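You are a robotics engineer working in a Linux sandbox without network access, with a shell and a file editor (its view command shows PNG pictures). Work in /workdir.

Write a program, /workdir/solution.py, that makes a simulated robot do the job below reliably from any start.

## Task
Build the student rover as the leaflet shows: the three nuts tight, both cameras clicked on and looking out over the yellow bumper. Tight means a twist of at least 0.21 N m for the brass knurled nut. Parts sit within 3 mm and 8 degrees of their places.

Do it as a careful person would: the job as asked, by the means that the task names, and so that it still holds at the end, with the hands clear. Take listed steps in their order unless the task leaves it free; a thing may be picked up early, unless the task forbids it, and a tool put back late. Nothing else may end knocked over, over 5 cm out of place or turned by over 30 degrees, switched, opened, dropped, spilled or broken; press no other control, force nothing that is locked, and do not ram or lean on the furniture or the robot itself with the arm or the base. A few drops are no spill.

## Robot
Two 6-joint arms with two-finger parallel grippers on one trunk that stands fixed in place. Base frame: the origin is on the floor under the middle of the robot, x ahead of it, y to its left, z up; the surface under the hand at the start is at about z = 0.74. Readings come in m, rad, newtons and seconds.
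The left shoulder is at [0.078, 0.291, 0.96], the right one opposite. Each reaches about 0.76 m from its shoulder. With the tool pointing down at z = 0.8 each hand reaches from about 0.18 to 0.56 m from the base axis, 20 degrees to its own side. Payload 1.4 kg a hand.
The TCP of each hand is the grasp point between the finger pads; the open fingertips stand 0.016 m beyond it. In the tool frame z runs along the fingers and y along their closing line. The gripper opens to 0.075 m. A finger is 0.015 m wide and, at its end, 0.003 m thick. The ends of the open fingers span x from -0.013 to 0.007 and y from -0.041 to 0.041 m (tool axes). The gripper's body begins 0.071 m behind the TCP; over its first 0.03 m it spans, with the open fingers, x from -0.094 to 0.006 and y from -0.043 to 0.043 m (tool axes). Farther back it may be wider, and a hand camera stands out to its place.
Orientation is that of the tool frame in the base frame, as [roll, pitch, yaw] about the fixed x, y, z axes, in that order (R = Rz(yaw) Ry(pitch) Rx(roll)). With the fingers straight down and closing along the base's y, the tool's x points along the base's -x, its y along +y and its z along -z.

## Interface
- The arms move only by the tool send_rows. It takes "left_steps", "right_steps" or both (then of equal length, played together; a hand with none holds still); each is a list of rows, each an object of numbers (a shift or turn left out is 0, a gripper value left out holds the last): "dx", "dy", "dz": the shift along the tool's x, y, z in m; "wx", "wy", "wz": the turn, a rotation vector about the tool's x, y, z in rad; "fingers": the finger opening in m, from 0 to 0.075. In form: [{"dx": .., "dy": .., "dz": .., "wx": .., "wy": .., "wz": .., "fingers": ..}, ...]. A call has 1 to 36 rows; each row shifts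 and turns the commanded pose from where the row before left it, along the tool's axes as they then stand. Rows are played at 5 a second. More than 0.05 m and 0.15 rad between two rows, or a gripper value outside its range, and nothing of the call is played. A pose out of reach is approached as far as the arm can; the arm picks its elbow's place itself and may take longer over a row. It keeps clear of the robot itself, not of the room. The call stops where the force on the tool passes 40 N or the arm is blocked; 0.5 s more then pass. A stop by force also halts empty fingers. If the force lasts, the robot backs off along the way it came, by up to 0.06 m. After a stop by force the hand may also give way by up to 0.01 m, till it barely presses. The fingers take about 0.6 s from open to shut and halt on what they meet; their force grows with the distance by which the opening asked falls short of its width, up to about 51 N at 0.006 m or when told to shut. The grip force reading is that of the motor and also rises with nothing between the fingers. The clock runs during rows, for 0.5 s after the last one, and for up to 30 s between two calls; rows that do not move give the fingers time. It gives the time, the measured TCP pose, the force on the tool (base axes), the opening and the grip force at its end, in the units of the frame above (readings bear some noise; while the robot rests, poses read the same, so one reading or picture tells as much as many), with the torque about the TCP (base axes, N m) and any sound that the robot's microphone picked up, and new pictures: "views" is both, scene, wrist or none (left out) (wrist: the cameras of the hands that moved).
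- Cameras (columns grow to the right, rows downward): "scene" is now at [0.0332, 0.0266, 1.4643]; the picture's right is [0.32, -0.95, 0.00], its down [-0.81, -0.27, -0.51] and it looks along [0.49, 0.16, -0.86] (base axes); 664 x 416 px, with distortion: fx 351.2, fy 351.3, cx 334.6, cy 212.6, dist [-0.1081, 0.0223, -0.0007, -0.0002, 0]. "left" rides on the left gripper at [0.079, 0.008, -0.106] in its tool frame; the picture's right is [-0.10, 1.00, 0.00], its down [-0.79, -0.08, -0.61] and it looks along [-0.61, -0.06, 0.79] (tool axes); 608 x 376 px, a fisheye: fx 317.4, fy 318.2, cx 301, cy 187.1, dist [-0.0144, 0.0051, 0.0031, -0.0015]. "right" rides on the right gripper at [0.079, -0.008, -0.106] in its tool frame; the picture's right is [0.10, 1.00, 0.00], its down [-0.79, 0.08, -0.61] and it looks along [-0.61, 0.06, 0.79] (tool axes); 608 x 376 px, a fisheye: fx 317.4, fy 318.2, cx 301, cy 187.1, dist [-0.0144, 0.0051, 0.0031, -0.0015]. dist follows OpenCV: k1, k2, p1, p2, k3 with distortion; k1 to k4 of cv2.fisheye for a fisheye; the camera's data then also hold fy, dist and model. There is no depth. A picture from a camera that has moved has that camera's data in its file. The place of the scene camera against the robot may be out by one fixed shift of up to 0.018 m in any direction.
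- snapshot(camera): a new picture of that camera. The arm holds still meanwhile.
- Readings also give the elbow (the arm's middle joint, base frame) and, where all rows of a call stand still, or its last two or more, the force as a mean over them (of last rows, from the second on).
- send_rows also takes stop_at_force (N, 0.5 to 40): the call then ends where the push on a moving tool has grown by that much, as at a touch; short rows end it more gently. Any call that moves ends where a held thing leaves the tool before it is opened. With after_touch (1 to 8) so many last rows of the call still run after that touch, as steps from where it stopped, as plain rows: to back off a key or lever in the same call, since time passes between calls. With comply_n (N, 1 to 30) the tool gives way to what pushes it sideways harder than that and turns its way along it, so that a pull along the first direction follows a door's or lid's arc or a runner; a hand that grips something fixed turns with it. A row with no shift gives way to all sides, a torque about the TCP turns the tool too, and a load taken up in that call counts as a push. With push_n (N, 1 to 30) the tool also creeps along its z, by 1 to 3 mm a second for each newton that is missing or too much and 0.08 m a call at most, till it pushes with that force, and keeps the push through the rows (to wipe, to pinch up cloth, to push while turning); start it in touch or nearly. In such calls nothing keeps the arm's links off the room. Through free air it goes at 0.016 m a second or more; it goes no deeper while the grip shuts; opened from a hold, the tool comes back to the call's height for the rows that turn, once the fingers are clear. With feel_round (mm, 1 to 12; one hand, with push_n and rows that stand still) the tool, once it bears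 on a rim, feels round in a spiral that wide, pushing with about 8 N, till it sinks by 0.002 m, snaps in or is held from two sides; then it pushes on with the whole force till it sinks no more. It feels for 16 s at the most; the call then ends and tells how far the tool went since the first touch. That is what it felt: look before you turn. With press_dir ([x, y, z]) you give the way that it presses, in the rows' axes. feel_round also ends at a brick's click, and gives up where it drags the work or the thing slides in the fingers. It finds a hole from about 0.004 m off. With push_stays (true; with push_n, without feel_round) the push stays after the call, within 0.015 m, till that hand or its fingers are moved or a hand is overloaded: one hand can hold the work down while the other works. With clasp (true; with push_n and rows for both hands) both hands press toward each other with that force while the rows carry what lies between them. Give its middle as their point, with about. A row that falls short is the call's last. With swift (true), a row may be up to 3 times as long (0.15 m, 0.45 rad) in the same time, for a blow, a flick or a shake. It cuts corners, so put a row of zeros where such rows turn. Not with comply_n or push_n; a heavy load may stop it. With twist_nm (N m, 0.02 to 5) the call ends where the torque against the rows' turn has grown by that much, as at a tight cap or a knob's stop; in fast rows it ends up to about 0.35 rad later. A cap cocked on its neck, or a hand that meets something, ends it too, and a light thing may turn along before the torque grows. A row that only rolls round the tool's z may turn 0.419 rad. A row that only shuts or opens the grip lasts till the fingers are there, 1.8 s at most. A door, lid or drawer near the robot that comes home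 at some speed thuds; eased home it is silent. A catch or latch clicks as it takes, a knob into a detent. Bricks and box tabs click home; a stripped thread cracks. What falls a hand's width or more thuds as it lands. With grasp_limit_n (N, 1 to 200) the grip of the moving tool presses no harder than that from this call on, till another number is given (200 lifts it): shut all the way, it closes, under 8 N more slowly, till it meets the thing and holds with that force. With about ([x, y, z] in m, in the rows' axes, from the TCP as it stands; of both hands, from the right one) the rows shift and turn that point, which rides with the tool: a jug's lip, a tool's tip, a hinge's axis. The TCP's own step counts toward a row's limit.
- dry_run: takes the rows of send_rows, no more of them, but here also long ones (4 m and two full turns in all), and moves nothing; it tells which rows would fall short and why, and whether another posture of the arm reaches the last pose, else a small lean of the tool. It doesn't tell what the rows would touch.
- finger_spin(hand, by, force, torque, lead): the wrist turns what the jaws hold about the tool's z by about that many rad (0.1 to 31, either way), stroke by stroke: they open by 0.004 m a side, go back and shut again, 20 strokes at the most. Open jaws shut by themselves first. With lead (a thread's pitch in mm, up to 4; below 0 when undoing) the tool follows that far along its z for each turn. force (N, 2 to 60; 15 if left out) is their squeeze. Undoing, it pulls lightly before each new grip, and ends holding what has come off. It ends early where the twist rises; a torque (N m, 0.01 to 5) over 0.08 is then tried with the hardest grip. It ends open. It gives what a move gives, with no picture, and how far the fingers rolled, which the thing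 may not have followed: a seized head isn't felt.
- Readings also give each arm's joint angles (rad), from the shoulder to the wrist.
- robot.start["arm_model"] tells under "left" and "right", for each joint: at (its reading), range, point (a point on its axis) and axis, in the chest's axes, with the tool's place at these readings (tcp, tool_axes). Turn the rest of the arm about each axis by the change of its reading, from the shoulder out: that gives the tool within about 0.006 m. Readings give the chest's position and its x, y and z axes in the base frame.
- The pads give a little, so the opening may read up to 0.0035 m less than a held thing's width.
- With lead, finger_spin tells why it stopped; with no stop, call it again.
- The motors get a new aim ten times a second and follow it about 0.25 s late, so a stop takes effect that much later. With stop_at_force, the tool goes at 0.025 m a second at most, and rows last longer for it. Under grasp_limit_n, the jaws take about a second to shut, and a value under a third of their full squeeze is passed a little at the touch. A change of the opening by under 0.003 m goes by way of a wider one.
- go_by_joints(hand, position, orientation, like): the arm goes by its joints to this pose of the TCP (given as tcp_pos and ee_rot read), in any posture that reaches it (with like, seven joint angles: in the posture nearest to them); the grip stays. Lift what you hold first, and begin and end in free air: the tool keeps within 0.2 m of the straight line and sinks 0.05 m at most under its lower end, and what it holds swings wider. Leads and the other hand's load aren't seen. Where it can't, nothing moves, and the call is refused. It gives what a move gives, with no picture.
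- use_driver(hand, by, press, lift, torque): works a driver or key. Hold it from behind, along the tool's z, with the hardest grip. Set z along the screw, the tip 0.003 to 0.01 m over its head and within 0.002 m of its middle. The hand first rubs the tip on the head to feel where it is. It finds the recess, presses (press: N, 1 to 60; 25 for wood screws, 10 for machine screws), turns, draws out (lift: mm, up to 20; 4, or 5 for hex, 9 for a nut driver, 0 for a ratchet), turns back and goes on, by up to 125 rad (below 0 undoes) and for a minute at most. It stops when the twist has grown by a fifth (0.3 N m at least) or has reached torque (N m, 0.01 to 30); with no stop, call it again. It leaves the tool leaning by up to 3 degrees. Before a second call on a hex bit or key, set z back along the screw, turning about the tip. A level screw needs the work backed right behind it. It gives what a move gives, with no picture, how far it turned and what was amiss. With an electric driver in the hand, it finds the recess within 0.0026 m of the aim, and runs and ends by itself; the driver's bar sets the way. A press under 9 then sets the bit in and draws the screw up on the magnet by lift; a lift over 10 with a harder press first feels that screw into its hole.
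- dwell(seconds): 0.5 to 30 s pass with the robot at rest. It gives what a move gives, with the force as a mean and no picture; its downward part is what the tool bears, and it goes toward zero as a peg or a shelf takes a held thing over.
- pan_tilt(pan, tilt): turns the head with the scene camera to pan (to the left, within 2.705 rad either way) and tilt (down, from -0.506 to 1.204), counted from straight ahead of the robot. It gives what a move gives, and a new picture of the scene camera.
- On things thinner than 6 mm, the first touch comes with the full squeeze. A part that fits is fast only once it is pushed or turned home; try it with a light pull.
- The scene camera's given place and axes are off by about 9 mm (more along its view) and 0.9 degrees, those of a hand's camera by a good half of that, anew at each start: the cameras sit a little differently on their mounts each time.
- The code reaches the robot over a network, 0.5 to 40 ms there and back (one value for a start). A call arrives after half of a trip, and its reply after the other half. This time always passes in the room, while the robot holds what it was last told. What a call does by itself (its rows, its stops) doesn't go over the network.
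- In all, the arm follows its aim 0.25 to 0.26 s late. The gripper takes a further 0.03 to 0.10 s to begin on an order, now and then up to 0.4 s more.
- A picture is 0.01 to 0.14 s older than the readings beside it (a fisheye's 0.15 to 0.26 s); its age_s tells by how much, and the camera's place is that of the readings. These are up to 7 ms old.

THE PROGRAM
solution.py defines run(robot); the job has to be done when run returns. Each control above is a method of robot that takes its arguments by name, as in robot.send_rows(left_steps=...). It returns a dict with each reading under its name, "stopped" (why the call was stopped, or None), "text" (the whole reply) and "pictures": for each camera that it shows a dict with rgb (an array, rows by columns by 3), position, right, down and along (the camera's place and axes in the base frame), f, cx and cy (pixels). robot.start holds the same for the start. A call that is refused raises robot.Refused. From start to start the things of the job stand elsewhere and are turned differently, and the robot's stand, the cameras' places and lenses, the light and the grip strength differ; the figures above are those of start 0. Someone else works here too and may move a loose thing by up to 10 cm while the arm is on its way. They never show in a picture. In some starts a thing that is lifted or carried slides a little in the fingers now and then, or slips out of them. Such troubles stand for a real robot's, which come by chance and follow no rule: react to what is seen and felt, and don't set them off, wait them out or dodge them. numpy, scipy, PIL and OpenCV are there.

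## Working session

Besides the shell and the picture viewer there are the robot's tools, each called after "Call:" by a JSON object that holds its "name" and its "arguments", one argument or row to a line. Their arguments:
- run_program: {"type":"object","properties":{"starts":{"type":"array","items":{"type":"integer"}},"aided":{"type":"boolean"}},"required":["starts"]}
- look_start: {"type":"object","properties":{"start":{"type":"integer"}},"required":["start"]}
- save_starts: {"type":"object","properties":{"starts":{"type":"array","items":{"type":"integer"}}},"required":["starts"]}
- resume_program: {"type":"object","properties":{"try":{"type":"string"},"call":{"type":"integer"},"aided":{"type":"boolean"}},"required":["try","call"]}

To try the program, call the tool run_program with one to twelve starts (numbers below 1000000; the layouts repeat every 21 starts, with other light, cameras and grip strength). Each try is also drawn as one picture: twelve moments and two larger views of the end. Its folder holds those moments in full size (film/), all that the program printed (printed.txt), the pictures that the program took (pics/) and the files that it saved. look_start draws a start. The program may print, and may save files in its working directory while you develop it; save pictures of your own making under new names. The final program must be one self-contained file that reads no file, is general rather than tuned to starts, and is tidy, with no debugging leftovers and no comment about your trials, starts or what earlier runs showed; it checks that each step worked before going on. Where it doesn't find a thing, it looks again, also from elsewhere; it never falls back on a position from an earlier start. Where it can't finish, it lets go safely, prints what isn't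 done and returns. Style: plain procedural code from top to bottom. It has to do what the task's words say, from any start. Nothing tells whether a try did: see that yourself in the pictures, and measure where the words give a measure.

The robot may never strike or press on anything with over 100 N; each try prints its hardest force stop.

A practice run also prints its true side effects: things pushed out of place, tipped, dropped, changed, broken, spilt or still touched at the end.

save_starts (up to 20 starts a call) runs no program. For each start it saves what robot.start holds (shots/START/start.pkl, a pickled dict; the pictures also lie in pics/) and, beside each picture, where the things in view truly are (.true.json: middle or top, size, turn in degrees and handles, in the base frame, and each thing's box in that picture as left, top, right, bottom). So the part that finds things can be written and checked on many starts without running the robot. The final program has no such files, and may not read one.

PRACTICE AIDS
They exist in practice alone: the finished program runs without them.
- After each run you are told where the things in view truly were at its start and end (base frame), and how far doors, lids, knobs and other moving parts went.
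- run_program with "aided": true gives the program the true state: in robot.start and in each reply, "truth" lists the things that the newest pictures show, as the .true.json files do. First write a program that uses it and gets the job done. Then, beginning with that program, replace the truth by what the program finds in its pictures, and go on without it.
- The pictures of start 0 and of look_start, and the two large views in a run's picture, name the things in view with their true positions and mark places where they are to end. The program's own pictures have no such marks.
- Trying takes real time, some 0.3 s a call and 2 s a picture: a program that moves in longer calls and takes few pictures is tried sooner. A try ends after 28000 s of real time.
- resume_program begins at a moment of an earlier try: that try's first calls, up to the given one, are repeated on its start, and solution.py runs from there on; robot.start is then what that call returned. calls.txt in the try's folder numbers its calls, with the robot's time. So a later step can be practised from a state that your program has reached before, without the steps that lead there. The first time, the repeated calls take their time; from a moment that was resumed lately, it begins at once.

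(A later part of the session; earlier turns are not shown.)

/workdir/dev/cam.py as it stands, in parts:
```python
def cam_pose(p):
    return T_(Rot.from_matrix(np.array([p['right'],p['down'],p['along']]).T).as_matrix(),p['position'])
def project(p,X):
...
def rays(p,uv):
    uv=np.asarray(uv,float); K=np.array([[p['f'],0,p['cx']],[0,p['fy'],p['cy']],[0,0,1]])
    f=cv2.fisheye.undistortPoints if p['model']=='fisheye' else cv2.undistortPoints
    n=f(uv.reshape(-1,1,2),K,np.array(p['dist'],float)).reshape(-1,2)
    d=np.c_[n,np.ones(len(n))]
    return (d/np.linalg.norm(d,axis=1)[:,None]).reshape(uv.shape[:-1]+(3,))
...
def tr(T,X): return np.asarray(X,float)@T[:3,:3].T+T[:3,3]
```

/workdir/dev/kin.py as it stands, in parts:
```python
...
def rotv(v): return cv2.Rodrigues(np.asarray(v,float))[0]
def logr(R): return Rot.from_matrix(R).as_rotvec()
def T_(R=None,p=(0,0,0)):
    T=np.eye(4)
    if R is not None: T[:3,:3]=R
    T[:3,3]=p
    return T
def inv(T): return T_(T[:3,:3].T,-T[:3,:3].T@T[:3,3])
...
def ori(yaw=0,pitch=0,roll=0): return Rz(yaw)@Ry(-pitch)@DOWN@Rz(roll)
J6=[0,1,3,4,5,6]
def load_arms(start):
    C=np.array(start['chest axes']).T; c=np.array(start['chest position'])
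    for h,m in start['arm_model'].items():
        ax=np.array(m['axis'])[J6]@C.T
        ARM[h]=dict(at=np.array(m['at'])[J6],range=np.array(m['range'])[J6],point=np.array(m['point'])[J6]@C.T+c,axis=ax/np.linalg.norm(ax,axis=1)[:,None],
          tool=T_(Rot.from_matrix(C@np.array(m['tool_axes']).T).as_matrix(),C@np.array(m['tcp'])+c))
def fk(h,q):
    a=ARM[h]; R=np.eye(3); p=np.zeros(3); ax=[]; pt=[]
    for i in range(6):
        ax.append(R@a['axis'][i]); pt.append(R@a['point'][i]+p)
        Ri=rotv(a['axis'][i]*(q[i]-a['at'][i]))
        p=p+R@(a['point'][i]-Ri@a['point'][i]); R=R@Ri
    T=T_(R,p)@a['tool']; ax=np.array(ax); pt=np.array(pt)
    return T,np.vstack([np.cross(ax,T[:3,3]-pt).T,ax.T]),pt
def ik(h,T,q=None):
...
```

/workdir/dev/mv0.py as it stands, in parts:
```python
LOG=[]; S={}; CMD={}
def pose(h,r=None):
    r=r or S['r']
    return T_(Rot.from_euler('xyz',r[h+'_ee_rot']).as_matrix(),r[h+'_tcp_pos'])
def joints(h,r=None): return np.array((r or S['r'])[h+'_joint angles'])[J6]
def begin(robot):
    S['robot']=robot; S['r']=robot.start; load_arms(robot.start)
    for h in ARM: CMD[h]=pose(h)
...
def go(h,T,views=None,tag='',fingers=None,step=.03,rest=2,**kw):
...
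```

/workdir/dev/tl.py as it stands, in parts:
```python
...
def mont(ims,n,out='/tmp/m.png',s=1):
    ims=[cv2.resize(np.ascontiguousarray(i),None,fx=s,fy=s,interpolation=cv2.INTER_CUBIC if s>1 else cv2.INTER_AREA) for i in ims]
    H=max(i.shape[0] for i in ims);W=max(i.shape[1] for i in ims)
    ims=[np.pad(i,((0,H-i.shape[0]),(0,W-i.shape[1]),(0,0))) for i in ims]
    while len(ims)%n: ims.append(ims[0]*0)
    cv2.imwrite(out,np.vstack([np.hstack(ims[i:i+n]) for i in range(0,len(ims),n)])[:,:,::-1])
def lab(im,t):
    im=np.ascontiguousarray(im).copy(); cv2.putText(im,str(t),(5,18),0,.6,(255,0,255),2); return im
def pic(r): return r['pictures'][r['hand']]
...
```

View /tmp/m.png

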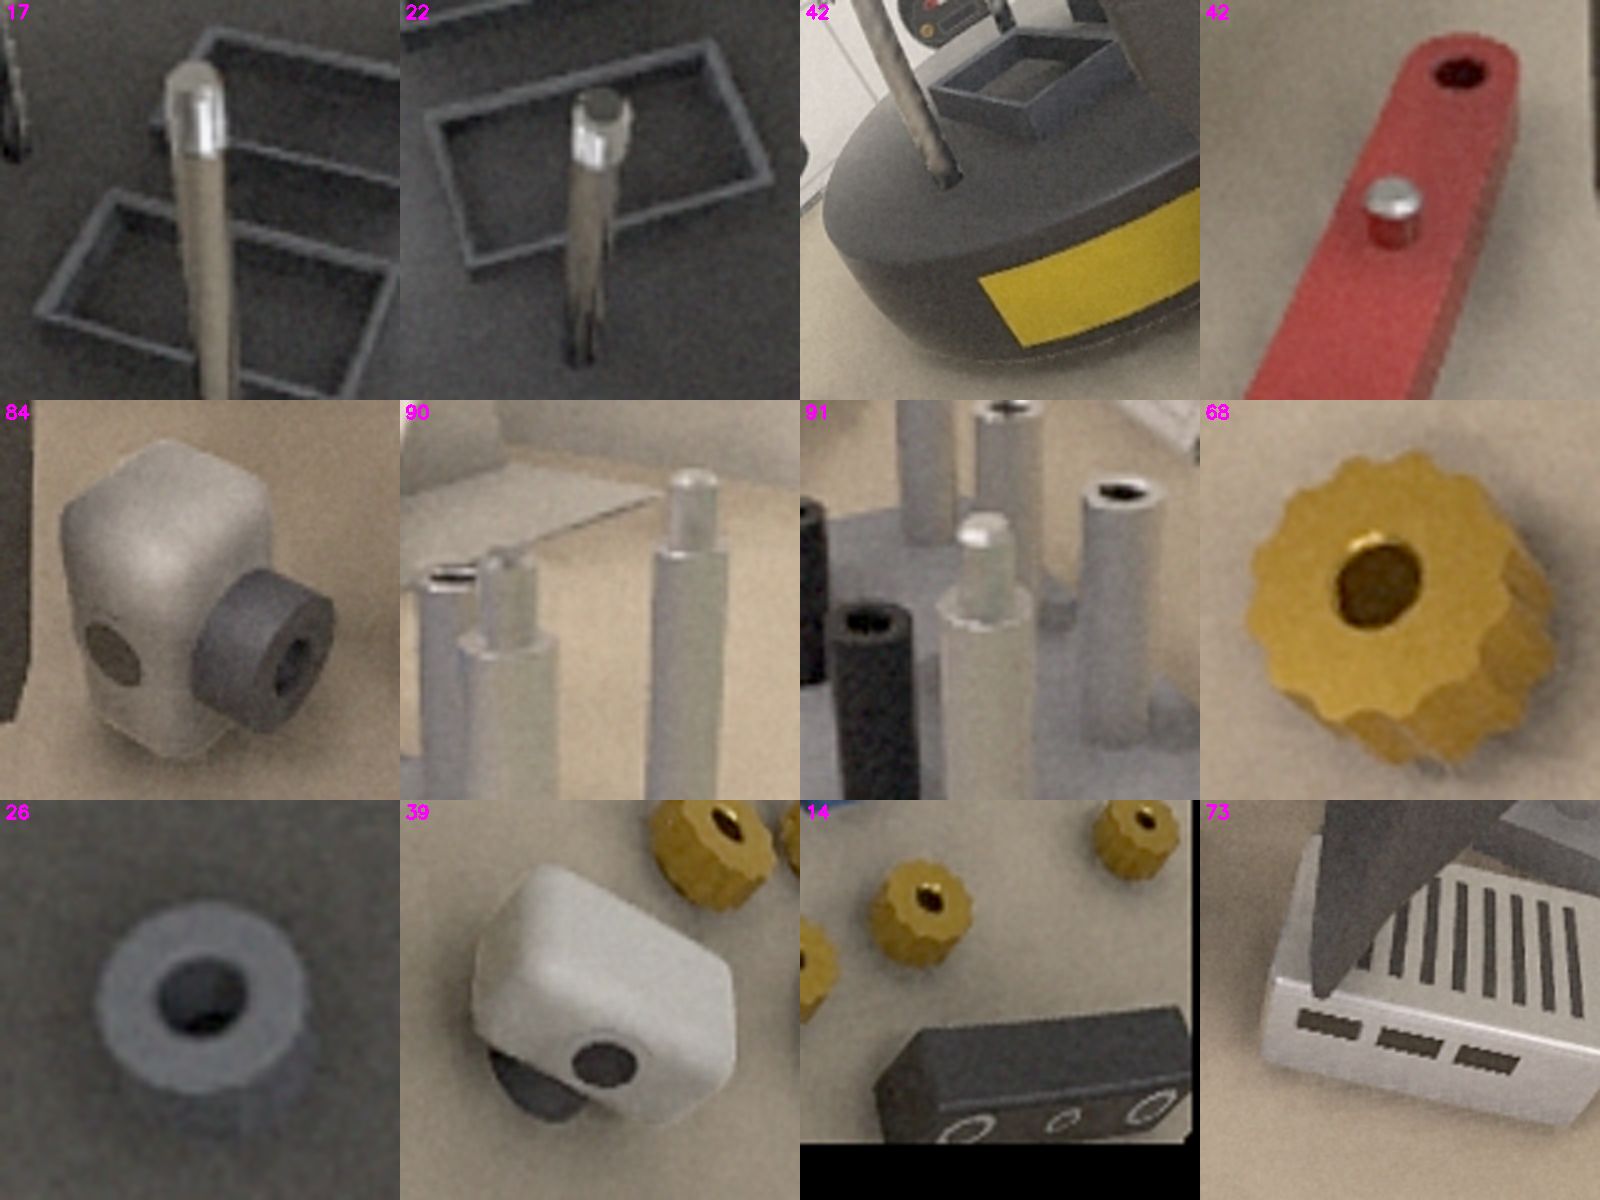

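```bash
cd /workdir; cat > dev/shape.py <<'E'
from scipy.spatial import ConvexHull
MM = 0.001
DARK, LIGHT = (-.58, -.58, -.58), (.58, .58, .58)
BLUE, RED, YELLOW, ANY = (-.85, -.2, .5), (.35, -.75, -.55), (.5, .3, -.8), (0, 0, 0)


def circle(r, x=0, y=0, n=32):
    a = np.arange(n) * 2 * np.pi / n
    return np.c_[x + r * np.cos(a), y + r * np.sin(a)]


def oblong(a, b, x=0, y=0, r=0):
    """Counter-clockwise outline of an a by b rectangle with corners of radius r."""
    out = []
    for k, (sx, sy) in enumerate(((1, 1), (-1, 1), (-1, -1), (1, -1))):
        for t in (k + np.linspace(0, 1, 7 if r else 1)) * np.pi / 2:
            out.append((x + sx * (a / 2 - r) + r * np.cos(t), y + sy * (b / 2 - r) + r * np.sin(t)))
    return np.array(out)


def level(outline, z):
    return np.c_[outline, np.full(len(outline), float(z))]


def front(outline, x):
    return level(outline, x)[:, [2, 0, 1]]


def prism(outline, z0, z1):
    return np.vstack([level(outline, z0), level(outline, z1)])


def turned(profile, x=0, y=0, n=32):
    return np.vstack([level(circle(r, x, y, n), z) for r, z in profile])


def rounded_box(a, b, z0, z1, r):
    rings = []
    for t in np.linspace(0, np.pi / 2, 4):
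        inset, rise = r * (1 - np.cos(t)), r * (1 - np.sin(t))
        rings.append(prism(oblong(a - 2 * inset, b - 2 * inset, r=r - inset + 1e-6)[np.arange(28) % 7 % 2 == 0], z0 + rise, z1 - rise))
    return np.vstack(rings)


def solid(points, tone=ANY, weight=1.0):
    """A convex body: it hides what is behind it, and its outline counts with this weight."""
    points = np.asarray(points, float) * MM
    hull = ConvexHull(points)
    points = points[hull.vertices]
    middle = (points.min(0) + points.max(0)) / 2
    planes = hull.equations[np.unique(hull.equations.round(5), axis=0, return_index=True)[1]]
    return dict(points=points, planes=planes, middle=middle, radius=np.linalg.norm(points - middle, axis=1).max(),
                tone=tone, weight=weight)


def loop(points, tone=ANY, weight=1.0):
    """A closed line on a surface; tone tells how its inside differs from its outside."""
    return dict(points=np.asarray(points, float) * MM, tone=tone, weight=weight)


def tray(a, b, x, y, z0, z1, wall, tone=LIGHT):
    """Four walls round an a by b floor."""
    rim = [loop(level(oblong(a + 2 * wall, b + 2 * wall, x, y), z1), tone),
           loop(level(oblong(a, b, x, y), z1), tuple(-np.array(tone)))]
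    walls = [oblong(wall, b + 2 * wall, x + s * (a + wall) / 2, y) for s in (1, -1)]
    walls += [oblong(a + 2 * wall, wall, x, y + s * (b + wall) / 2) for s in (1, -1)]
    return rim + [solid(prism(w, z0, z1), weight=0) for w in walls]
E
cat > dev/track.py <<'E'
POSE, PARENT, SHAPE = {}, {}, {}


def chain(name):
    return [] if name is None else [name] + chain(PARENT.get(name))


def place(name):
    """Pose of a frame in the robot's base frame."""
    return np.eye(4) if name is None else place(PARENT.get(name)) @ POSE[name]


def twist(T):
    return np.r_[T[:3, 3], logr(T[:3, :3])]


def untwist(x):
    return T_(rotv(x[3:]), x[:3])


def hidden(view, X, owner):
    """Which of the points X (camera frame) lie behind a body, or close beside a body of another thing."""
    out = np.zeros(len(X), bool)
    far = np.linalg.norm(X, axis=1)
    from_world = inv(place(view['frame']))
    for name in view['things']:
        T = from_world @ place(name)
        eye, D = inv(T)[:3, 3], X @ T[:3, :3]
        margin = np.where(owner == name, -.4 * MM, 1.2 * MM if 'finger' in name else -.1 * MM)
        for body in SHAPE[name]:
            if 'planes' not in body:
                continue
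            to_middle = body['middle'] - eye
            along = D @ to_middle / far
            near = np.flatnonzero(~out & (to_middle @ to_middle - along ** 2 < (body['radius'] + 2 * MM) ** 2))
            if len(near):
                rate = D[near] @ body['planes'][:, :3].T
                room = margin[near, None] - body['planes'][:, :3] @ eye - body['planes'][:, 3]
                t = room / np.where(np.abs(rate) < 1e-12, 1e-12, rate)
                enter = np.where(rate < 0, t, 0).max(1)
                leave = np.where(rate >= 0, t, 1).min(1)
                out[near] |= np.maximum(enter, 0) < np.minimum(leave, 1)
    return out


def edges(view, names, spacing=3.0):
    """Points along the edges of the named things that this view should show."""
    from_world = inv(place(view['frame']))
    found = []
    for name in names:
        T = from_world @ place(name)
        for index, body in enumerate(SHAPE[name]):
            if not body['weight']:
                continue
            V = tr(T, body['points'])
            if 'planes' in body:
                ahead = V.mean(0) / np.linalg.norm(V.mean(0))
                side = np.cross([0, 1, 0], ahead)
                if (V @ ahead).min() < .01:
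                    continue
                flat = np.c_[V @ side, V @ np.cross(ahead, side)] / (V @ ahead)[:, None]
                V = V[cv2.convexHull(flat.astype(np.float32), returnPoints=False)[:, 0]]
            uv = project(view, V)
            step, hop = np.roll(V, -1, 0) - V, np.roll(uv, -1, 0) - uv
            sense = np.sign(np.sum(uv[:, 0] * hop[:, 1] - uv[:, 1] * hop[:, 0]))
            run = np.r_[0, np.cumsum(np.linalg.norm(hop, axis=1) + 1e-9)]
            count = max(6, int(run[-1] / spacing))
            at = np.interp((np.arange(count) + .5) * run[-1] / count, run, np.arange(len(run)))
            i = at.astype(int)
            X = V[i] + step[i] * (at - i)[:, None]
            uv = project(view, X)
            way = project(view, X + step[i] * 1e-3) - uv
            way /= np.linalg.norm(way, axis=1)[:, None] + 1e-18
            found.append((X, uv, sense * np.c_[way[:, 1], -way[:, 0]], np.tile(body['tone'], (count, 1)),
                          np.full(count, body['weight']), np.full(count, name), np.full(count, index)))
    keys = 'X', 'uv', 'normal', 'tone', 'weight', 'owner', 'body'
    if not found:
        return None
    E = {key: np.concatenate(column) for key, column in zip(keys, zip(*found))}
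    rows, columns = view['rgb'].shape[:2]
    E = subset(E, (E['uv'] > 4).all(1) & (E['uv'] < (columns - 5, rows - 5)).all(1)
               & (E['X'][:, 2] > .53 * np.linalg.norm(E['X'], axis=1)))
    E = subset(E, ~hidden(view, E['X'], E['owner']))
    return E if len(E['X']) else None


def subset(E, keep):
    return {key: column[keep] for key, column in E.items()}


def prepare(view):
    if 'smooth' not in view:
        view['smooth'] = cv2.GaussianBlur(view['rgb'].astype(np.float32), (0, 0), .6)
        strip = cv2.blur(view['smooth'], (1, 4))
        view['grain'] = max(1.0, np.median(np.linalg.norm(strip[:, 2:] - strip[:, :-2], axis=2)))


def match(view, E, reach):
    """How far along its normal the picture's edge lies from each point, and how clear it is (0 to 1)."""
    prepare(view)
    offsets = np.arange(-reach - 1.5, reach + 1.6, .5)
    n = E['normal'][:, None]
    profile = 0
    for aside in (-1.5, -.5, .5, 1.5):
        at = (E['uv'][:, None] + n * offsets[:, None] + aside * n[..., ::-1] * (1, -1)).astype(np.float32)
        profile = profile + cv2.remap(view['smooth'], at, None, cv2.INTER_CUBIC, borderMode=cv2.BORDER_REPLICATE) / 4
    drop = profile[:, :-4] - profile[:, 4:]
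    strength = np.linalg.norm(drop, axis=2)
    toned = np.einsum('ndc,nc->nd', drop, E['tone'])
    strength = np.where(E['tone'].any(1)[:, None], np.maximum(toned, 0), strength)
    a, b, c = strength[:, :-2], strength[:, 1:-1], strength[:, 2:]
    clear = b ** 2 / (b ** 2 + (2.5 * view['grain']) ** 2) * ((b > a) & (b >= c) & (b > 1.3 * view['grain']))
    where = offsets[3:-3] + .25 * (a - c) / np.minimum(a - 2 * b + c, -1e-6) * (clear > 0)
    best = np.argmax(clear * b ** .25 * np.exp(-(where / reach) ** 2), axis=1)
    rows = np.arange(len(best))
    return where[rows, best], clear[rows, best]


def slopes(view, E, free):
    """How each edge point moves along its normal, in pixels, per twist of each free frame."""
    g = np.stack([np.sum((project(view, E['X'] + d) - E['uv']) * E['normal'], 1) for d in np.eye(3) * 1e-6], 1) * 1e6
    J = np.zeros((len(g), 6 * len(free)))
    camera = place(view['frame'])
    for k, frame in enumerate(free):
        riders = [name for name in np.unique(E['owner']) if frame in chain(name)]
        sign = np.isin(E['owner'], riders) * 1. - (frame in chain(view['frame']))
        if sign.any():
            T = inv(place(frame)) @ camera
            local = g @ T[:3, :3].T
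            J[:, 6 * k:6 * k + 6] = np.c_[local, np.cross(tr(T, E['X']), local)] * sign[:, None]
    return J


def fit(jobs, priors, reaches=(6, 4, 3, 2, 2)):
    """Move the frames in priors {frame: (pose, information)} till the edges of jobs [(view, names)] fit."""
    free = list(priors)
    for reach in reaches:
        J, miss, weight = [np.zeros((0, 6 * len(free)))], [[]], [[]]
        for view, names in jobs:
            E = edges(view, names)
            if E:
                where, clear = match(view, E, reach)
                J.append(slopes(view, E, free))
                miss.append(where)
                weight.append(clear * E['weight'])
        J, miss, weight = np.vstack(J), np.concatenate(miss), np.concatenate(weight)
        info = block_diag(*[priors[frame][1] for frame in free])
        off = np.concatenate([twist(inv(priors[frame][0]) @ POSE[frame]) for frame in free])
        x = np.zeros(len(off))
        for scale in np.array([.6, .4, .25, .25]) * reach:
            w = weight / (1 + ((miss - J @ x) / scale) ** 2) ** 1.5
            H = J.T @ (J * w[:, None]) + info
            x = np.linalg.solve(H, J.T @ (w * miss) - info @ off)
        for k, frame in enumerate(free):
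            POSE[frame] = POSE[frame] @ untwist(x[6 * k:6 * k + 6])
    return np.linalg.inv(H)


def agreement(view, names):
    """The share of the things' edges that the picture confirms, and how many edge points there are."""
    E = edges(view, names)
    if not E:
        return 0.0, 0
    where, clear = match(view, E, 2)
    return np.average(clear * np.exp(-(where / 1.2) ** 2), weights=E['weight']), len(where)


def within(*sigmas):
    """Information matrix for these spreads: mm along, then degrees about x, y and z."""
    s = np.repeat(sigmas, 6 // len(sigmas)) * np.repeat([MM, np.pi / 180], 3)
    return np.diag(s ** -2.)


def shifts(view, names, span, count=3):
    """The likeliest shifts, within span pixels, of the things' edges in the picture."""
    E = edges(view, names)
    if not E:
        return []
    prepare(view)
    E = subset(E, slice(None, None, 1 + len(E['uv']) // 300))
    if 'slope' not in view:
        soft = cv2.GaussianBlur(view['smooth'], (0, 0), .8)
        view['slope'] = [np.pad(cv2.Sobel(soft, -1, dx, 1 - dx) / 4, ((200, 200), (200, 200), (0, 0))) for dx in (1, 0)]
    score = np.zeros((2 * span + 1, 2 * span + 1), np.float32)
    for (u, v), (nx, ny), tone, weight in zip(E['uv'].round().astype(int) + 200, E['normal'].astype(np.float32),
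                                               E['tone'].astype(np.float32), E['weight']):
        gx, gy = (g[v - span:v + span + 1, u - span:u + span + 1] for g in view['slope'])
        if tone.any():
            gx, gy = gx @ tone, gy @ tone
            s = np.maximum(-gx * nx - gy * ny - np.abs(gx * ny - gy * nx), 0) ** 2
        else:
            s = np.maximum(((gx * nx + gy * ny) ** 2 - 3 * (gx * ny - gy * nx) ** 2) @ np.ones(3, np.float32), 0)
        score += weight * s / (s + (2 * view['grain']) ** 2)
    score = cv2.GaussianBlur(score, (0, 0), 1)
    v, u = np.nonzero(score == cv2.dilate(score, np.ones((7, 7))))
    order = np.argsort(-score[v, u])[:count]
    order = order[score[v, u][order] > .7 * score.max()]
    middle = E['uv'].mean(0)
    return [(rays(view, middle), rays(view, middle + (u[i] - span, v[i] - span)), E['X'].mean(0)) for i in order]
E
cat > dev/pm.py <<'E'
# parametrised models for the dimension fit
D0=dict(
base=dict(z0=5,zt=54,zs=49,rt=106,rb=107,zb=9,xr=58.5,xf=-29,yf=75,rr=4,rtip=3,ztip=165,ta=69,tb=37,tx=-10.5,ty=32,tz=66,tw=2,ba=50,b0=19,b1=39,br=110.3),
ply=dict(zt=6,o=-4.5,y1=31,x2=42,y2=66,x3=-6,x4=-44,y5=58,rh=4.5,ta=51,tb=77,tx=-10,tw=2.5,xr=58.5,xf=-29,yf=75),
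top=dict(zt=6,o=-4.5,y1=31,x2=42,y2=66,x3=-6,x4=-44,y5=58,rh=4.5,ta=27,tb=93,tx=-43,tw=2.5,tz=14,xr=58.5,xf=-29,yf=75,kx=15,ky=40,kr=10,kh=4.5),
bar=dict(zt=14,hy=40,rh=4.5,rs=4),
white=dict(a=26,b=40,z0=11,z1=37,r=6,rf=10,rl=5.5,zl=24),
black=dict(a=25,b=90,z1=25,r=2.5,ly=30,lr=6,lz=12.5),
comp=dict(r=2.5,sx=0,sa=36,sb=3,sp=6.5,sy=0,pz=12,pa=13,pb=6,pp=17,py=4),
bat=dict(r=2.5),
nut=dict(r=13.5,rh=4.8),
rack=dict(a=84,b=190,r=6,zt=14,x=0,y=0),
short=dict(rh=4.5,r=8),long=dict(rh=4.5,r=8),
mast=dict(r=6.5,rp=4,zs=82,rt=3.2,zt=92))
def deck(d,tone):
    h=[(70,d['y1']),(d['x2'],d['y2']),(d['x3'],94),(d['x4'],94),(-70,d['y5'])]
    o=np.array(h+[(x,-y) for x,y in h[::-1]])-(d['o'],0)
    return [solid(prism(o,0,d['zt']),tone)]+[loop(level(circle(d['rh'],x,y),d['zt'])) for x,y in ((d['xr'],0),(d['xf'],d['yf']),(d['xf'],-d['yf']))]
def build(k,d):
    if k=='base':
        a=np.radians(np.linspace(-d['ba'],d['ba'],30)); arc=np.c_[-np.cos(a),np.sin(a)]*d['br']
        return [solid(turned([(d['rb'],d['z0']),(110,d['zb']),(110,d['zs']),(d['rt'],d['zt'])],n=96),DARK,.5),loop(np.vstack([level(arc,d['b0']),level(arc[::-1],d['b1'])]),(.75,.55,-.35))]+\
          [solid(turned([(d['rr'],d['zt']),(d['rr'],d['ztip']),(d['rtip'],171)],x,y),ANY,.5) for x,y in ((d['xr'],0),(d['xf'],d['yf']),(d['xf'],-d['yf']))]+\
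          sum([tray(d['ta'],d['tb'],d['tx'],s*d['ty'],d['zt'],d['tz'],d['tw']) for s in (1,-1)],[])
    if k=='ply': return deck(d,ANY)+tray(d['ta'],d['tb'],d['tx'],0,d['zt'],17,d['tw'],ANY)+[loop(level(oblong(d['ta']+2*d['tw'],d['tb']+2*d['tw'],d['tx']),d['zt']),DARK),loop(level(oblong(d['ta'],d['tb'],d['tx']),d['zt']),LIGHT)]
    if k=='top': return deck(d,DARK)+tray(d['ta'],d['tb'],d['tx'],0,d['zt'],d['tz'],d['tw'])+sum([[solid(prism(circle(d['kr'],d['kx'],s*d['ky']),d['zt'],20),weight=0),loop(level(circle(d['kr'],d['kx'],s*d['ky']),20),LIGHT),loop(level(circle(d['kh'],d['kx'],s*d['ky']),20),DARK)] for s in (1,-1)],[])
    if k=='bar': return [solid(prism(oblong(20,104,r=10),0,d['zt']),RED),solid(prism(circle(d['rs']),d['zt'],22),ANY,.3)]+[loop(level(circle(d['rh'],0,s*d['hy']),d['zt']),DARK) for s in (1,-1)]
    if k=='white': return [solid(rounded_box(d['a'],d['b'],d['z0'],d['z1'],d['r'])),solid(prism(circle(d['rf']),0,d['z0']),DARK),loop(front(circle(d['rl'],0,d['zl']),-d['a']/2),DARK)]
    if k=='black': return [solid(rounded_box(d['a'],d['b'],0,d['z1'],d['r']),DARK)]+[loop(front(circle(d['lr'],s*d['ly'],d['lz']),-d['a']/2),LIGHT) for s in (1,-1)]
    if k=='comp': return [solid(rounded_box(48,74,0,28,d['r']))]+[loop(level(oblong(d['sa'],d['sb'],d['sx'],d['sy']+i*d['sp']),28),DARK,.5) for i in range(-4,5)]+[loop(front(oblong(d['pa'],d['pb'],d['py']+i*d['pp'],d['pz']),-24),DARK) for i in (-1,0,1)]
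    if k=='bat': return [solid(rounded_box(66,34,0,30,d['r']),BLUE)]
    if k=='nut': return [solid(prism(circle(d['r']),0,16),YELLOW),loop(level(circle(d['rh']),16),DARK)]
    if k=='rack': return [solid(prism(oblong(d['a'],d['b'],d['x'],d['y'],d['r']),0,d['zt']),BLUE)]
    if k=='short': return [solid(prism(circle(d['r']),0,40),DARK),loop(level(circle(d['rh']),40),DARK)]
    if k=='long': return [solid(prism(circle(d['r']),0,55)),loop(level(circle(d['rh']),55),DARK)]
    if k=='mast': return [solid(prism(circle(d['r']),12,d['zs'])),solid(turned([(d['rt'],0),(d['rp'],2),(d['rp'],d['zt']),(d['rt'],94)]))]
E
cat >> dev/tl.py <<'E'
from scipy.linalg import block_diag
for _f in ('shape','track','pm'): exec(open(f'/workdir/dev/{_f}.py').read())
def overlay(view,names,s=3,crop=True,gam=.7,flip=True,pad=15):
    im=cv2.resize((255*(view['rgb']/255.)**gam).astype(np.uint8),None,fx=s,fy=s,interpolation=cv2.INTER_CUBIC)
    E=edges(view,names)
    if E:
        w,c=match(view,E,2)
        for uv,ww,cc in zip(E['uv'],w,c):
            cv2.circle(im,tuple((((uv+.5)*s-.5)*16).round().astype(int)),12,(0,255,0) if cc>.2 and abs(ww)<.8 else (255,0,0),-1,cv2.LINE_AA,4)
        if crop:
            a=np.maximum(E['uv'].min(0)-pad,0).astype(int)*s; b=(E['uv'].max(0)+pad).astype(int)*s
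            im=im[a[1]:b[1],a[0]:b[0]]
    return im[::-1,::-1] if flip and view['model']=='fisheye' else im
E
cat > /tmp/t.py <<'E'
exec(open('dev/tl.py').read())
ims=[]
for s in (0,1,3,6):
    L=pickle.load(open(f'runs/006_start{s}/log.pkl','rb'))
    for r in L:
        if r['tag']=='fing':
            h=r['hand'];p=pic(r)
            M=inv(T_(Rot.from_euler('xyz',r[h+'_ee_rot']).as_matrix(),r[h+'_tcp_pos']))@cam_pose(p)
            if r[h+'_width']>.07: print(s,h,np.round(M[:3,3]*1e3,1),np.round(np.degrees(logr(M[:3,:3])),2),p['f'],p['fy'],p['cx'],p['cy'],p['dist'])
            if h=='left' and s in(0,1): ims.append((255*(p['rgb'][::-1,::-1]/255)**.6).astype(np.uint8))
mont(ims,3)
E
python3 /tmp/t.py
```

```text
0 left [  79.6    8.6 -107.2] [-28.46 -31.45  91.81] 317.4 318.2 301.0 187.1 [-0.0144  0.0051  0.0031 -0.0015]
0 right [  78.2   -8.9 -105.1] [-30.56 -27.77  81.13] 317.4 318.2 301.0 187.1 [-0.0144  0.0051  0.0031 -0.0015]
1 left [  79.7    7.6 -107.1] [-28.57 -31.47  91.75] 317.4 318.2 301.0 187.1 [-0.0144  0.0051  0.0031 -0.0015]
1 right [  78.8   -7.3 -105.1] [-30.74 -27.84  81.06] 317.4 318.2 301.0 187.1 [-0.0144  0.0051  0.0031 -0.0015]
3 left [  78.8    7.8 -106. ] [-28.53 -31.36  91.71] 317.4 318.2 301.0 187.1 [-0.0144  0.0051  0.0031 -0.0015]
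3 right [  80.4   -8.5 -107.3] [-30.57 -27.7   81.04] 317.4 318.2 301.0 187.1 [-0.0144  0.0051  0.0031 -0.0015]
6 left [  79.4    8.3 -107. ] [-28.38 -31.33  91.76] 317.4 318.2 301.0 187.1 [-0.0144  0.0051  0.0031 -0.0015]
6 right [  79.3   -9.1 -105.9] [-30.58 -27.67  81.07] 317.4 318.2 301.0 187.1 [-0.0144  0.0051  0.0031 -0.0015]
```

View /tmp/m.png

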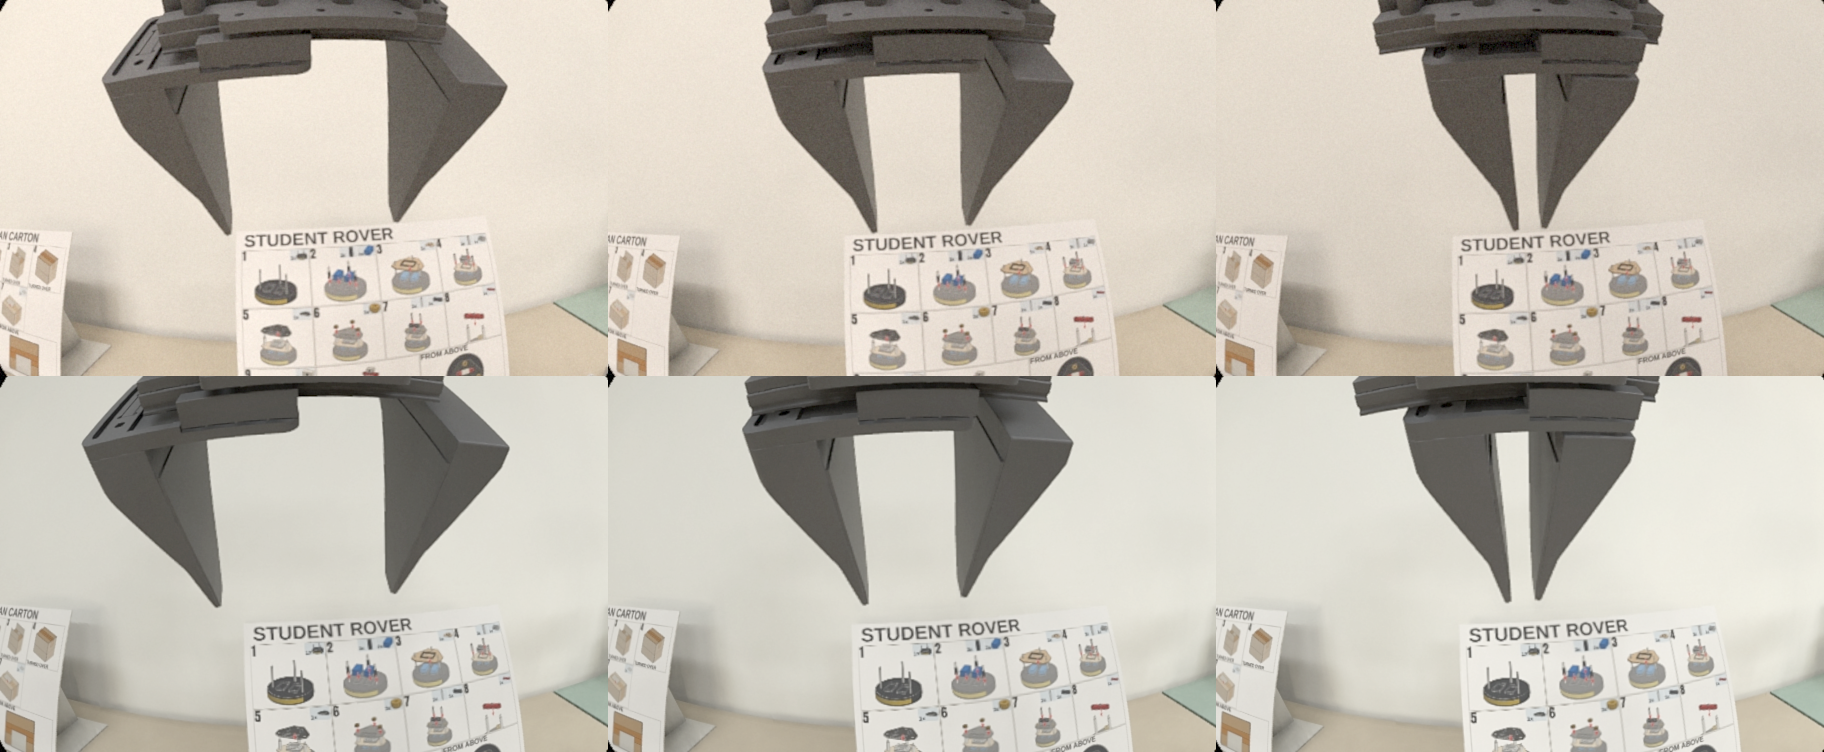

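```bash
cd /workdir; cat > dev/e4.py <<'E'
def run(robot):
    begin(robot); t0=time.time()
    L='left';R='right'
    def snap(c,tag):
        r=dict(robot.snapshot(camera=c)); 
        if tag=='first': print(r['text'][:300],r.keys())
        r={**S['r'],**r}; r['tag']=tag; r['hand']=c; LOG.append(r)
    go(L,T_(ori(0,20),[.38,.2,1.0]))
    go(R,T_(ori(30,40),[.38,-.15,1.06]))
    go(R,T_(ori(85,55),[.36,-.03,1.06]))
    snap(R,'first')
    for yaw,pit,p,w in ((0,20,[.36,.11,1.0],.075),(0,20,[.36,.08,1.0],0),(-30,20,[.36,.1,1.0],.04),(-85,20,[.36,.11,1.0],.04),(-85,60,[.36,.1,1.02],.04),(0,20,[.36,.2,1.0],.04),(0,20,[.36,.3,0.97],.016)):
        go(L,T_(ori(yaw,pit),p),fingers=w,rest=4); snap(R,'hand')
    go(R,T_(ori(0,30),[.33,-.3,1.0]))
    rng=np.random.default_rng(0)
    for T0 in (T_(ori(-10,25),[.5,.22,.97]),T_(ori(-40,35),[.45,-.02,.88])):
        go(L,T_(T0[:3,:3],[*T0[:2,3],.98]));go(L,T0,tag='servo0')
        q0=ik(L,T0,joints(L))[0]
        seq=[0,0,1,2,3,4,5,6,7,8,8,7,6,5,4,3,2,1,0,-1,-2,-3,-4,-5,-6,-7,-8,-8,8,-8,0]
        for k in seq:
            go(L,fk(L,q0+k*.005*np.array([1,1,1,1,1,1]))[0],tag='servo',rest=0)
        for k in range(30):
            go(L,fk(L,q0+rng.uniform(-.035,.035,6))[0],tag='rand',rest=0)
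            if k%5==0: go(L,CMD[L],tag='rand',rest=0)
    print('real',time.time()-t0)
    pickle.dump(LOG,open('log.pkl','wb'))
E
cat dev/kin.py dev/cam.py dev/mv0.py dev/e4.py | sed 's/^    print(len(LOG).*$/    if r["stopped"] or "out of reach" in r["text"]: print(len(LOG),r["stopped"],r["text"])/' > solution.py
```

```text
(no output)
```

Call:
{"name": "run_program", "arguments": {
  "starts": [1],
  "aided": true
}}

```text
start 1: the program ran to its end; ended at 140 s after 157 calls; force stops 0; side effects: none; picture: runs/007_start1/film.png
truly, at the start (base frame, m): round drive base middle [0.499, 0.238, 0.826], turned -87.0 degrees; blue battery pack middle [0.451, 0.031, 0.755], turned -91.0 degrees; blue battery pack middle [0.542, 0.081, 0.755], turned -78.0 degrees; short black post middle [0.534, 0.02, 0.774], turned -90.0 degrees; long silver post middle [0.586, 0.02, 0.782], turned -90.0 degrees; short black post middle [0.534, -0.03, 0.774], turned -90.0 degrees; long silver post middle [0.586, -0.03, 0.782], turned -90.0 degrees; short black post middle [0.534, -0.08, 0.774], turned -90.0 degrees; long silver post middle [0.586, -0.08, 0.782], turned -90.0 degrees; plywood deck middle [0.351, 0.496, 0.748], turned -88.0 degrees; mini computer middle [0.459, -0.131, 0.754], turned -63.0 degrees; black top deck middle [0.53, 0.476, 0.75], turned -87.0 degrees; mast rod middle [0.534, -0.13, 0.789], turned -90.0 degrees; mast rod middle [0.586, -0.13, 0.789], turned -90.0 degrees; red crossbar middle [0.332, 0.287, 0.751], turned -64.0 degrees; brass knurled nut middle [0.351, 0.065, 0.748], turned -171.0 degrees
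truly, at the end (base frame, m): round drive base middle [0.499, 0.238, 0.826], turned -87.0 degrees; blue battery pack middle [0.451, 0.031, 0.755], turned -91.0 degrees; blue battery pack middle [0.542, 0.081, 0.755], turned -78.0 degrees; short black post middle [0.534, 0.02, 0.774], turned -90.0 degrees; long silver post middle [0.586, 0.02, 0.782], turned -90.0 degrees; short black post middle [0.534, -0.03, 0.774], turned -90.0 degrees; long silver post middle [0.586, -0.03, 0.782], turned -90.0 degrees; short black post middle [0.534, -0.08, 0.774], turned -90.0 degrees; long silver post middle [0.586, -0.08, 0.782], turned -90.0 degrees; plywood deck middle [0.351, 0.496, 0.748], turned -88.0 degrees; mini computer middle [0.459, -0.131, 0.754], turned -63.0 degrees; black top deck middle [0.53, 0.476, 0.75], turned -87.0 degrees; mast rod middle [0.534, -0.13, 0.789], turned -90.0 degrees; mast rod middle [0.586, -0.13, 0.789], turned -90.0 degrees; red crossbar middle [0.332, 0.287, 0.751], turned -64.0 degrees; brass knurled nut middle [0.351, 0.065, 0.748], turned -171.0 degrees
taken dict_keys(['stopped', 'text', 'taken', 'truth', 'pictures'])
real 122.75676822662354
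```

```bash
cd /workdir; cat > /tmp/t.py <<'E'
exec(open('dev/tl.py').read())
L=pickle.load(open('runs/007_start1/log.pkl','rb'))
load_arms(pickle.load(open('shots/1/start.pkl','rb')))
mont([lab((255*(pic(r)['rgb'][::-1,::-1]/255)**.6).astype(np.uint8)[20:340,140:480],i) for i,r in enumerate(L) if r['tag']=='hand'][:6],3,s=1.8)
n=0
for r in L:
    if r['tag'] in('servo','servo0'):
        q=ik('left',T_(Rot.from_euler('xyz',r['left_ee_rot']).as_matrix(),r['left_tcp_pos']))[0];qc=ik('left',r['cmd'],q)[0]
        if r['tag']=='servo0': q0=qc; n+=1
        if n==1: print(round((qc-q0)[0]*1e3),np.round((np.array(r['left_joint angles'])[J6]-q0)*1e3).astype(int),r['left_contact_force'],r['time_s'])
E
python3 /tmp/t.py
```

```text
0 [ -4 -13 -15  18   5   4] [1.0, -0.1, 2.4] 31.5
0 [ -4 -13 -13  18   5   4] [1.5, 0.0, 2.2] 32.2
0 [ -4 -13 -13  18   5   4] [-1.0, 1.3, 2.3] 32.9
5 [ -3 -13  -6  16   5   4] [0.8, 0.4, 2.6] 33.6
10 [ 3 -8 -6 16  5  5] [-1.2, 0.4, 1.1] 34.4
15 [ 9 -6  4 16  7  5] [-0.5, 1.0, 3.1] 35.1
20 [15  6  4 18 10 11] [-3.2, 0.7, -0.4] 35.8
25 [16 10 11 20 12 14] [0.3, 0.5, 1.8] 36.5
30 [23 10 15 20 17 21] [-0.4, 1.8, 1.2] 37.2
35 [29 19 15 27 22 26] [-0.9, 1.0, 1.7] 37.9
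40 [36 19 29 27 31 32] [-1.5, 0.7, 1.7] 38.8
40 [36 20 29 30 31 33] [-1.5, 0.5, 1.0] 39.5
35 [34 20 29 30 31 32] [-0.8, 0.6, 0.9] 40.2
30 [32 20 29 30 29 32] [-3.0, 1.0, -0.1] 40.9
25 [30 20 29 30 29 32] [-2.9, 0.4, -1.7] 41.6
20 [27 20 27 30 27 26] [-5.0, 0.0, -2.3] 42.5
15 [22 20 27 25 26 21] [0.4, -0.3, -0.5] 43.2
10 [13 19 25 23 19 16] [-1.0, -0.8, -2.7] 44.0
5 [ 9 19 15 23 12 11] [-2.0, -1.3, -2.8] 44.7
0 [ 4 19 15 18 10  5] [-1.3, -0.4, -2.7] 45.4
-5 [-1 19  3 16  3  0] [0.0, -1.0, -1.9] 46.2
-10 [-4 19  3 11  3 -5] [-0.5, -0.2, -3.0] 46.9
-15 [ -8  17 -10   8  -2  -8] [3.7, -1.5, -0.7] 47.7
-20 [-17  10 -10  -3 -11 -14] [1.3, -1.1, -2.6] 48.5
-25 [-20   6 -15  -6 -16 -17] [0.2, -0.8, -3.1] 49.2
-30 [-24  -6 -17 -15 -18 -21] [0.5, 0.2, -1.6] 49.9
-35 [-31  -9 -20 -18 -25 -26] [0.4, -0.9, -2.5] 50.6
-40 [-36  -9 -34 -18 -30 -29] [1.0, -0.8, -1.3] 51.3
-40 [-38  -9 -34 -18 -34 -31] [1.8, -0.9, -2.8] 52.0
40 [36 17 34 25 22 23] [-1.3, 0.5, 0.8] 53.2
-40 [-39 -22 -29 -18 -23 -28] [0.2, -0.3, -2.2] 54.3
0 [ -3 -20  -4 -15 -16 -10] [0.9, 0.6, 1.9] 55.2
```

View /tmp/m.png

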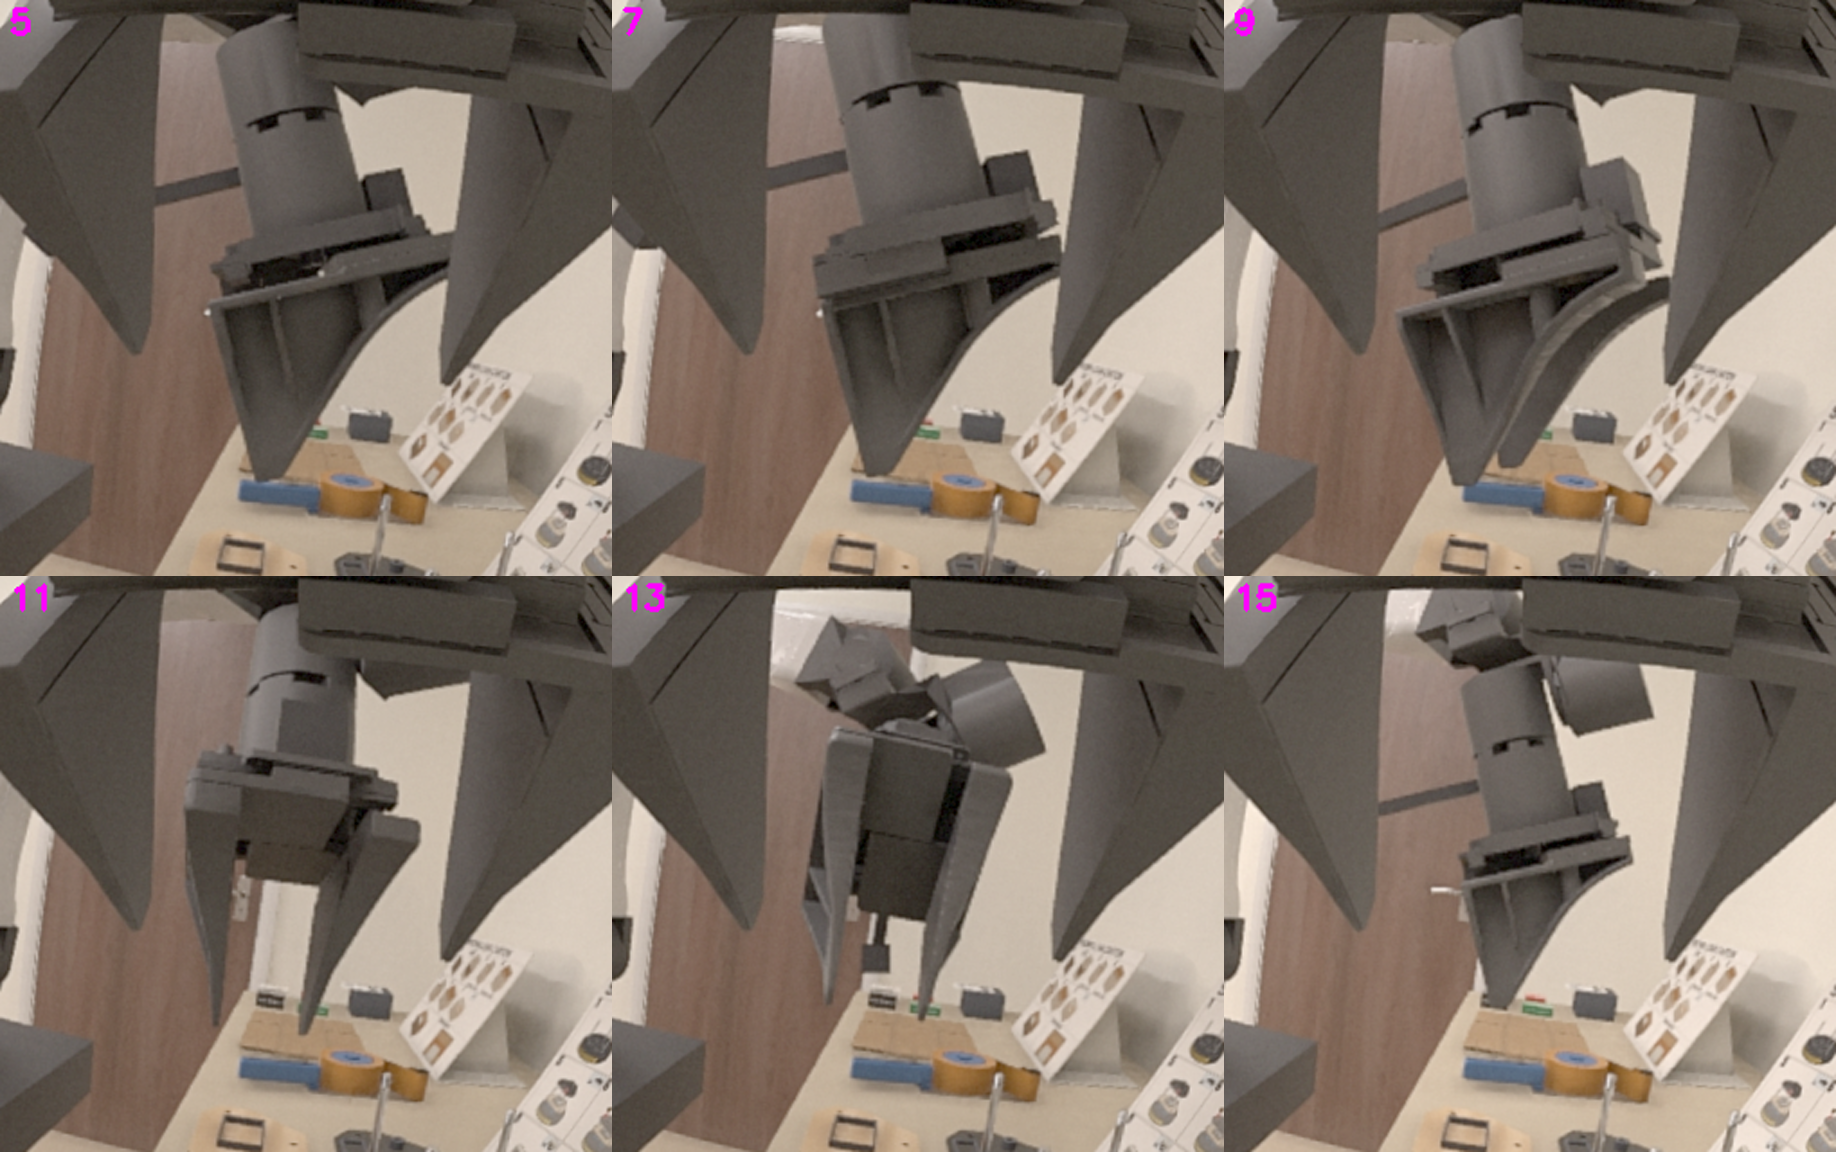

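```bash
cd /workdir; cat > dev/e5.py <<'E'
def run(robot):
    begin(robot); t0=time.time()
    L='left'
    def qnow(): return ik(L,pose(L),joints(L))[0]
    def play(qs,tag,**x):
        rows=[]; q0=qnow()
        for q in qs:
            T=fk(L,q)[0]; d=inv(CMD[L])@T; CMD[L]=T
            rows.append(dict(zip(('dx','dy','dz','wx','wy','wz'),map(float,[*d[:3,3],*logr(d[:3,:3])]))))
        t=S['r']['time_s']
        r=S['r']=robot.send_rows(left_steps=rows)
        LOG.append(dict(tag=tag,qs=np.array(qs),q0=q0,q=qnow(),j=joints(L),dt=r['time_s']-t,p=r['left_tcp_pos'],**x))
    rng=np.random.default_rng(int(robot.start['left_tcp_pos'][0]*1e4))
    B=np.array([6,22,16,14,12,11])*1e-3
    T0=T_(ori(-10,25),[.5,.22,.99])
    go(L,T0,tag='x',rest=3)
    for k in range(4): play([ik(L,CMD[L],joints(L))[0]],'still')
    qh=qnow()
    for k in range(90):
        q=qnow(); s=np.where(rng.normal(0,.01,6)>q-qh,1,-1); A=s*B*rng.uniform(.7,2.6,6)
        play([q,q+A,q],'pulse',A=A)
    for k in range(30):
        q=qh+rng.uniform(-.02,.02,6)
        play([q+B*a for a in (3,-2.7,2.4,-2.2,2,-1.8,1.6,-1.4,1.2,-1,0)],'dither',goal=q)
    for k in range(30):
        q=qh+rng.uniform(-.02,.02,6)
        play([q-B*3,q-B*3,q+B*1.5,q+B*1.5,q],'again',goal=q)
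    print('real',time.time()-t0)
    pickle.dump(LOG,open('log.pkl','wb'))
E
cat dev/kin.py dev/cam.py dev/mv0.py dev/e5.py | sed 's/^    print(len(LOG).*$/    if r["stopped"] or "out of reach" in r["text"]: print(len(LOG),r["stopped"],r["text"])/' > solution.py
```

```text
(no output)
```

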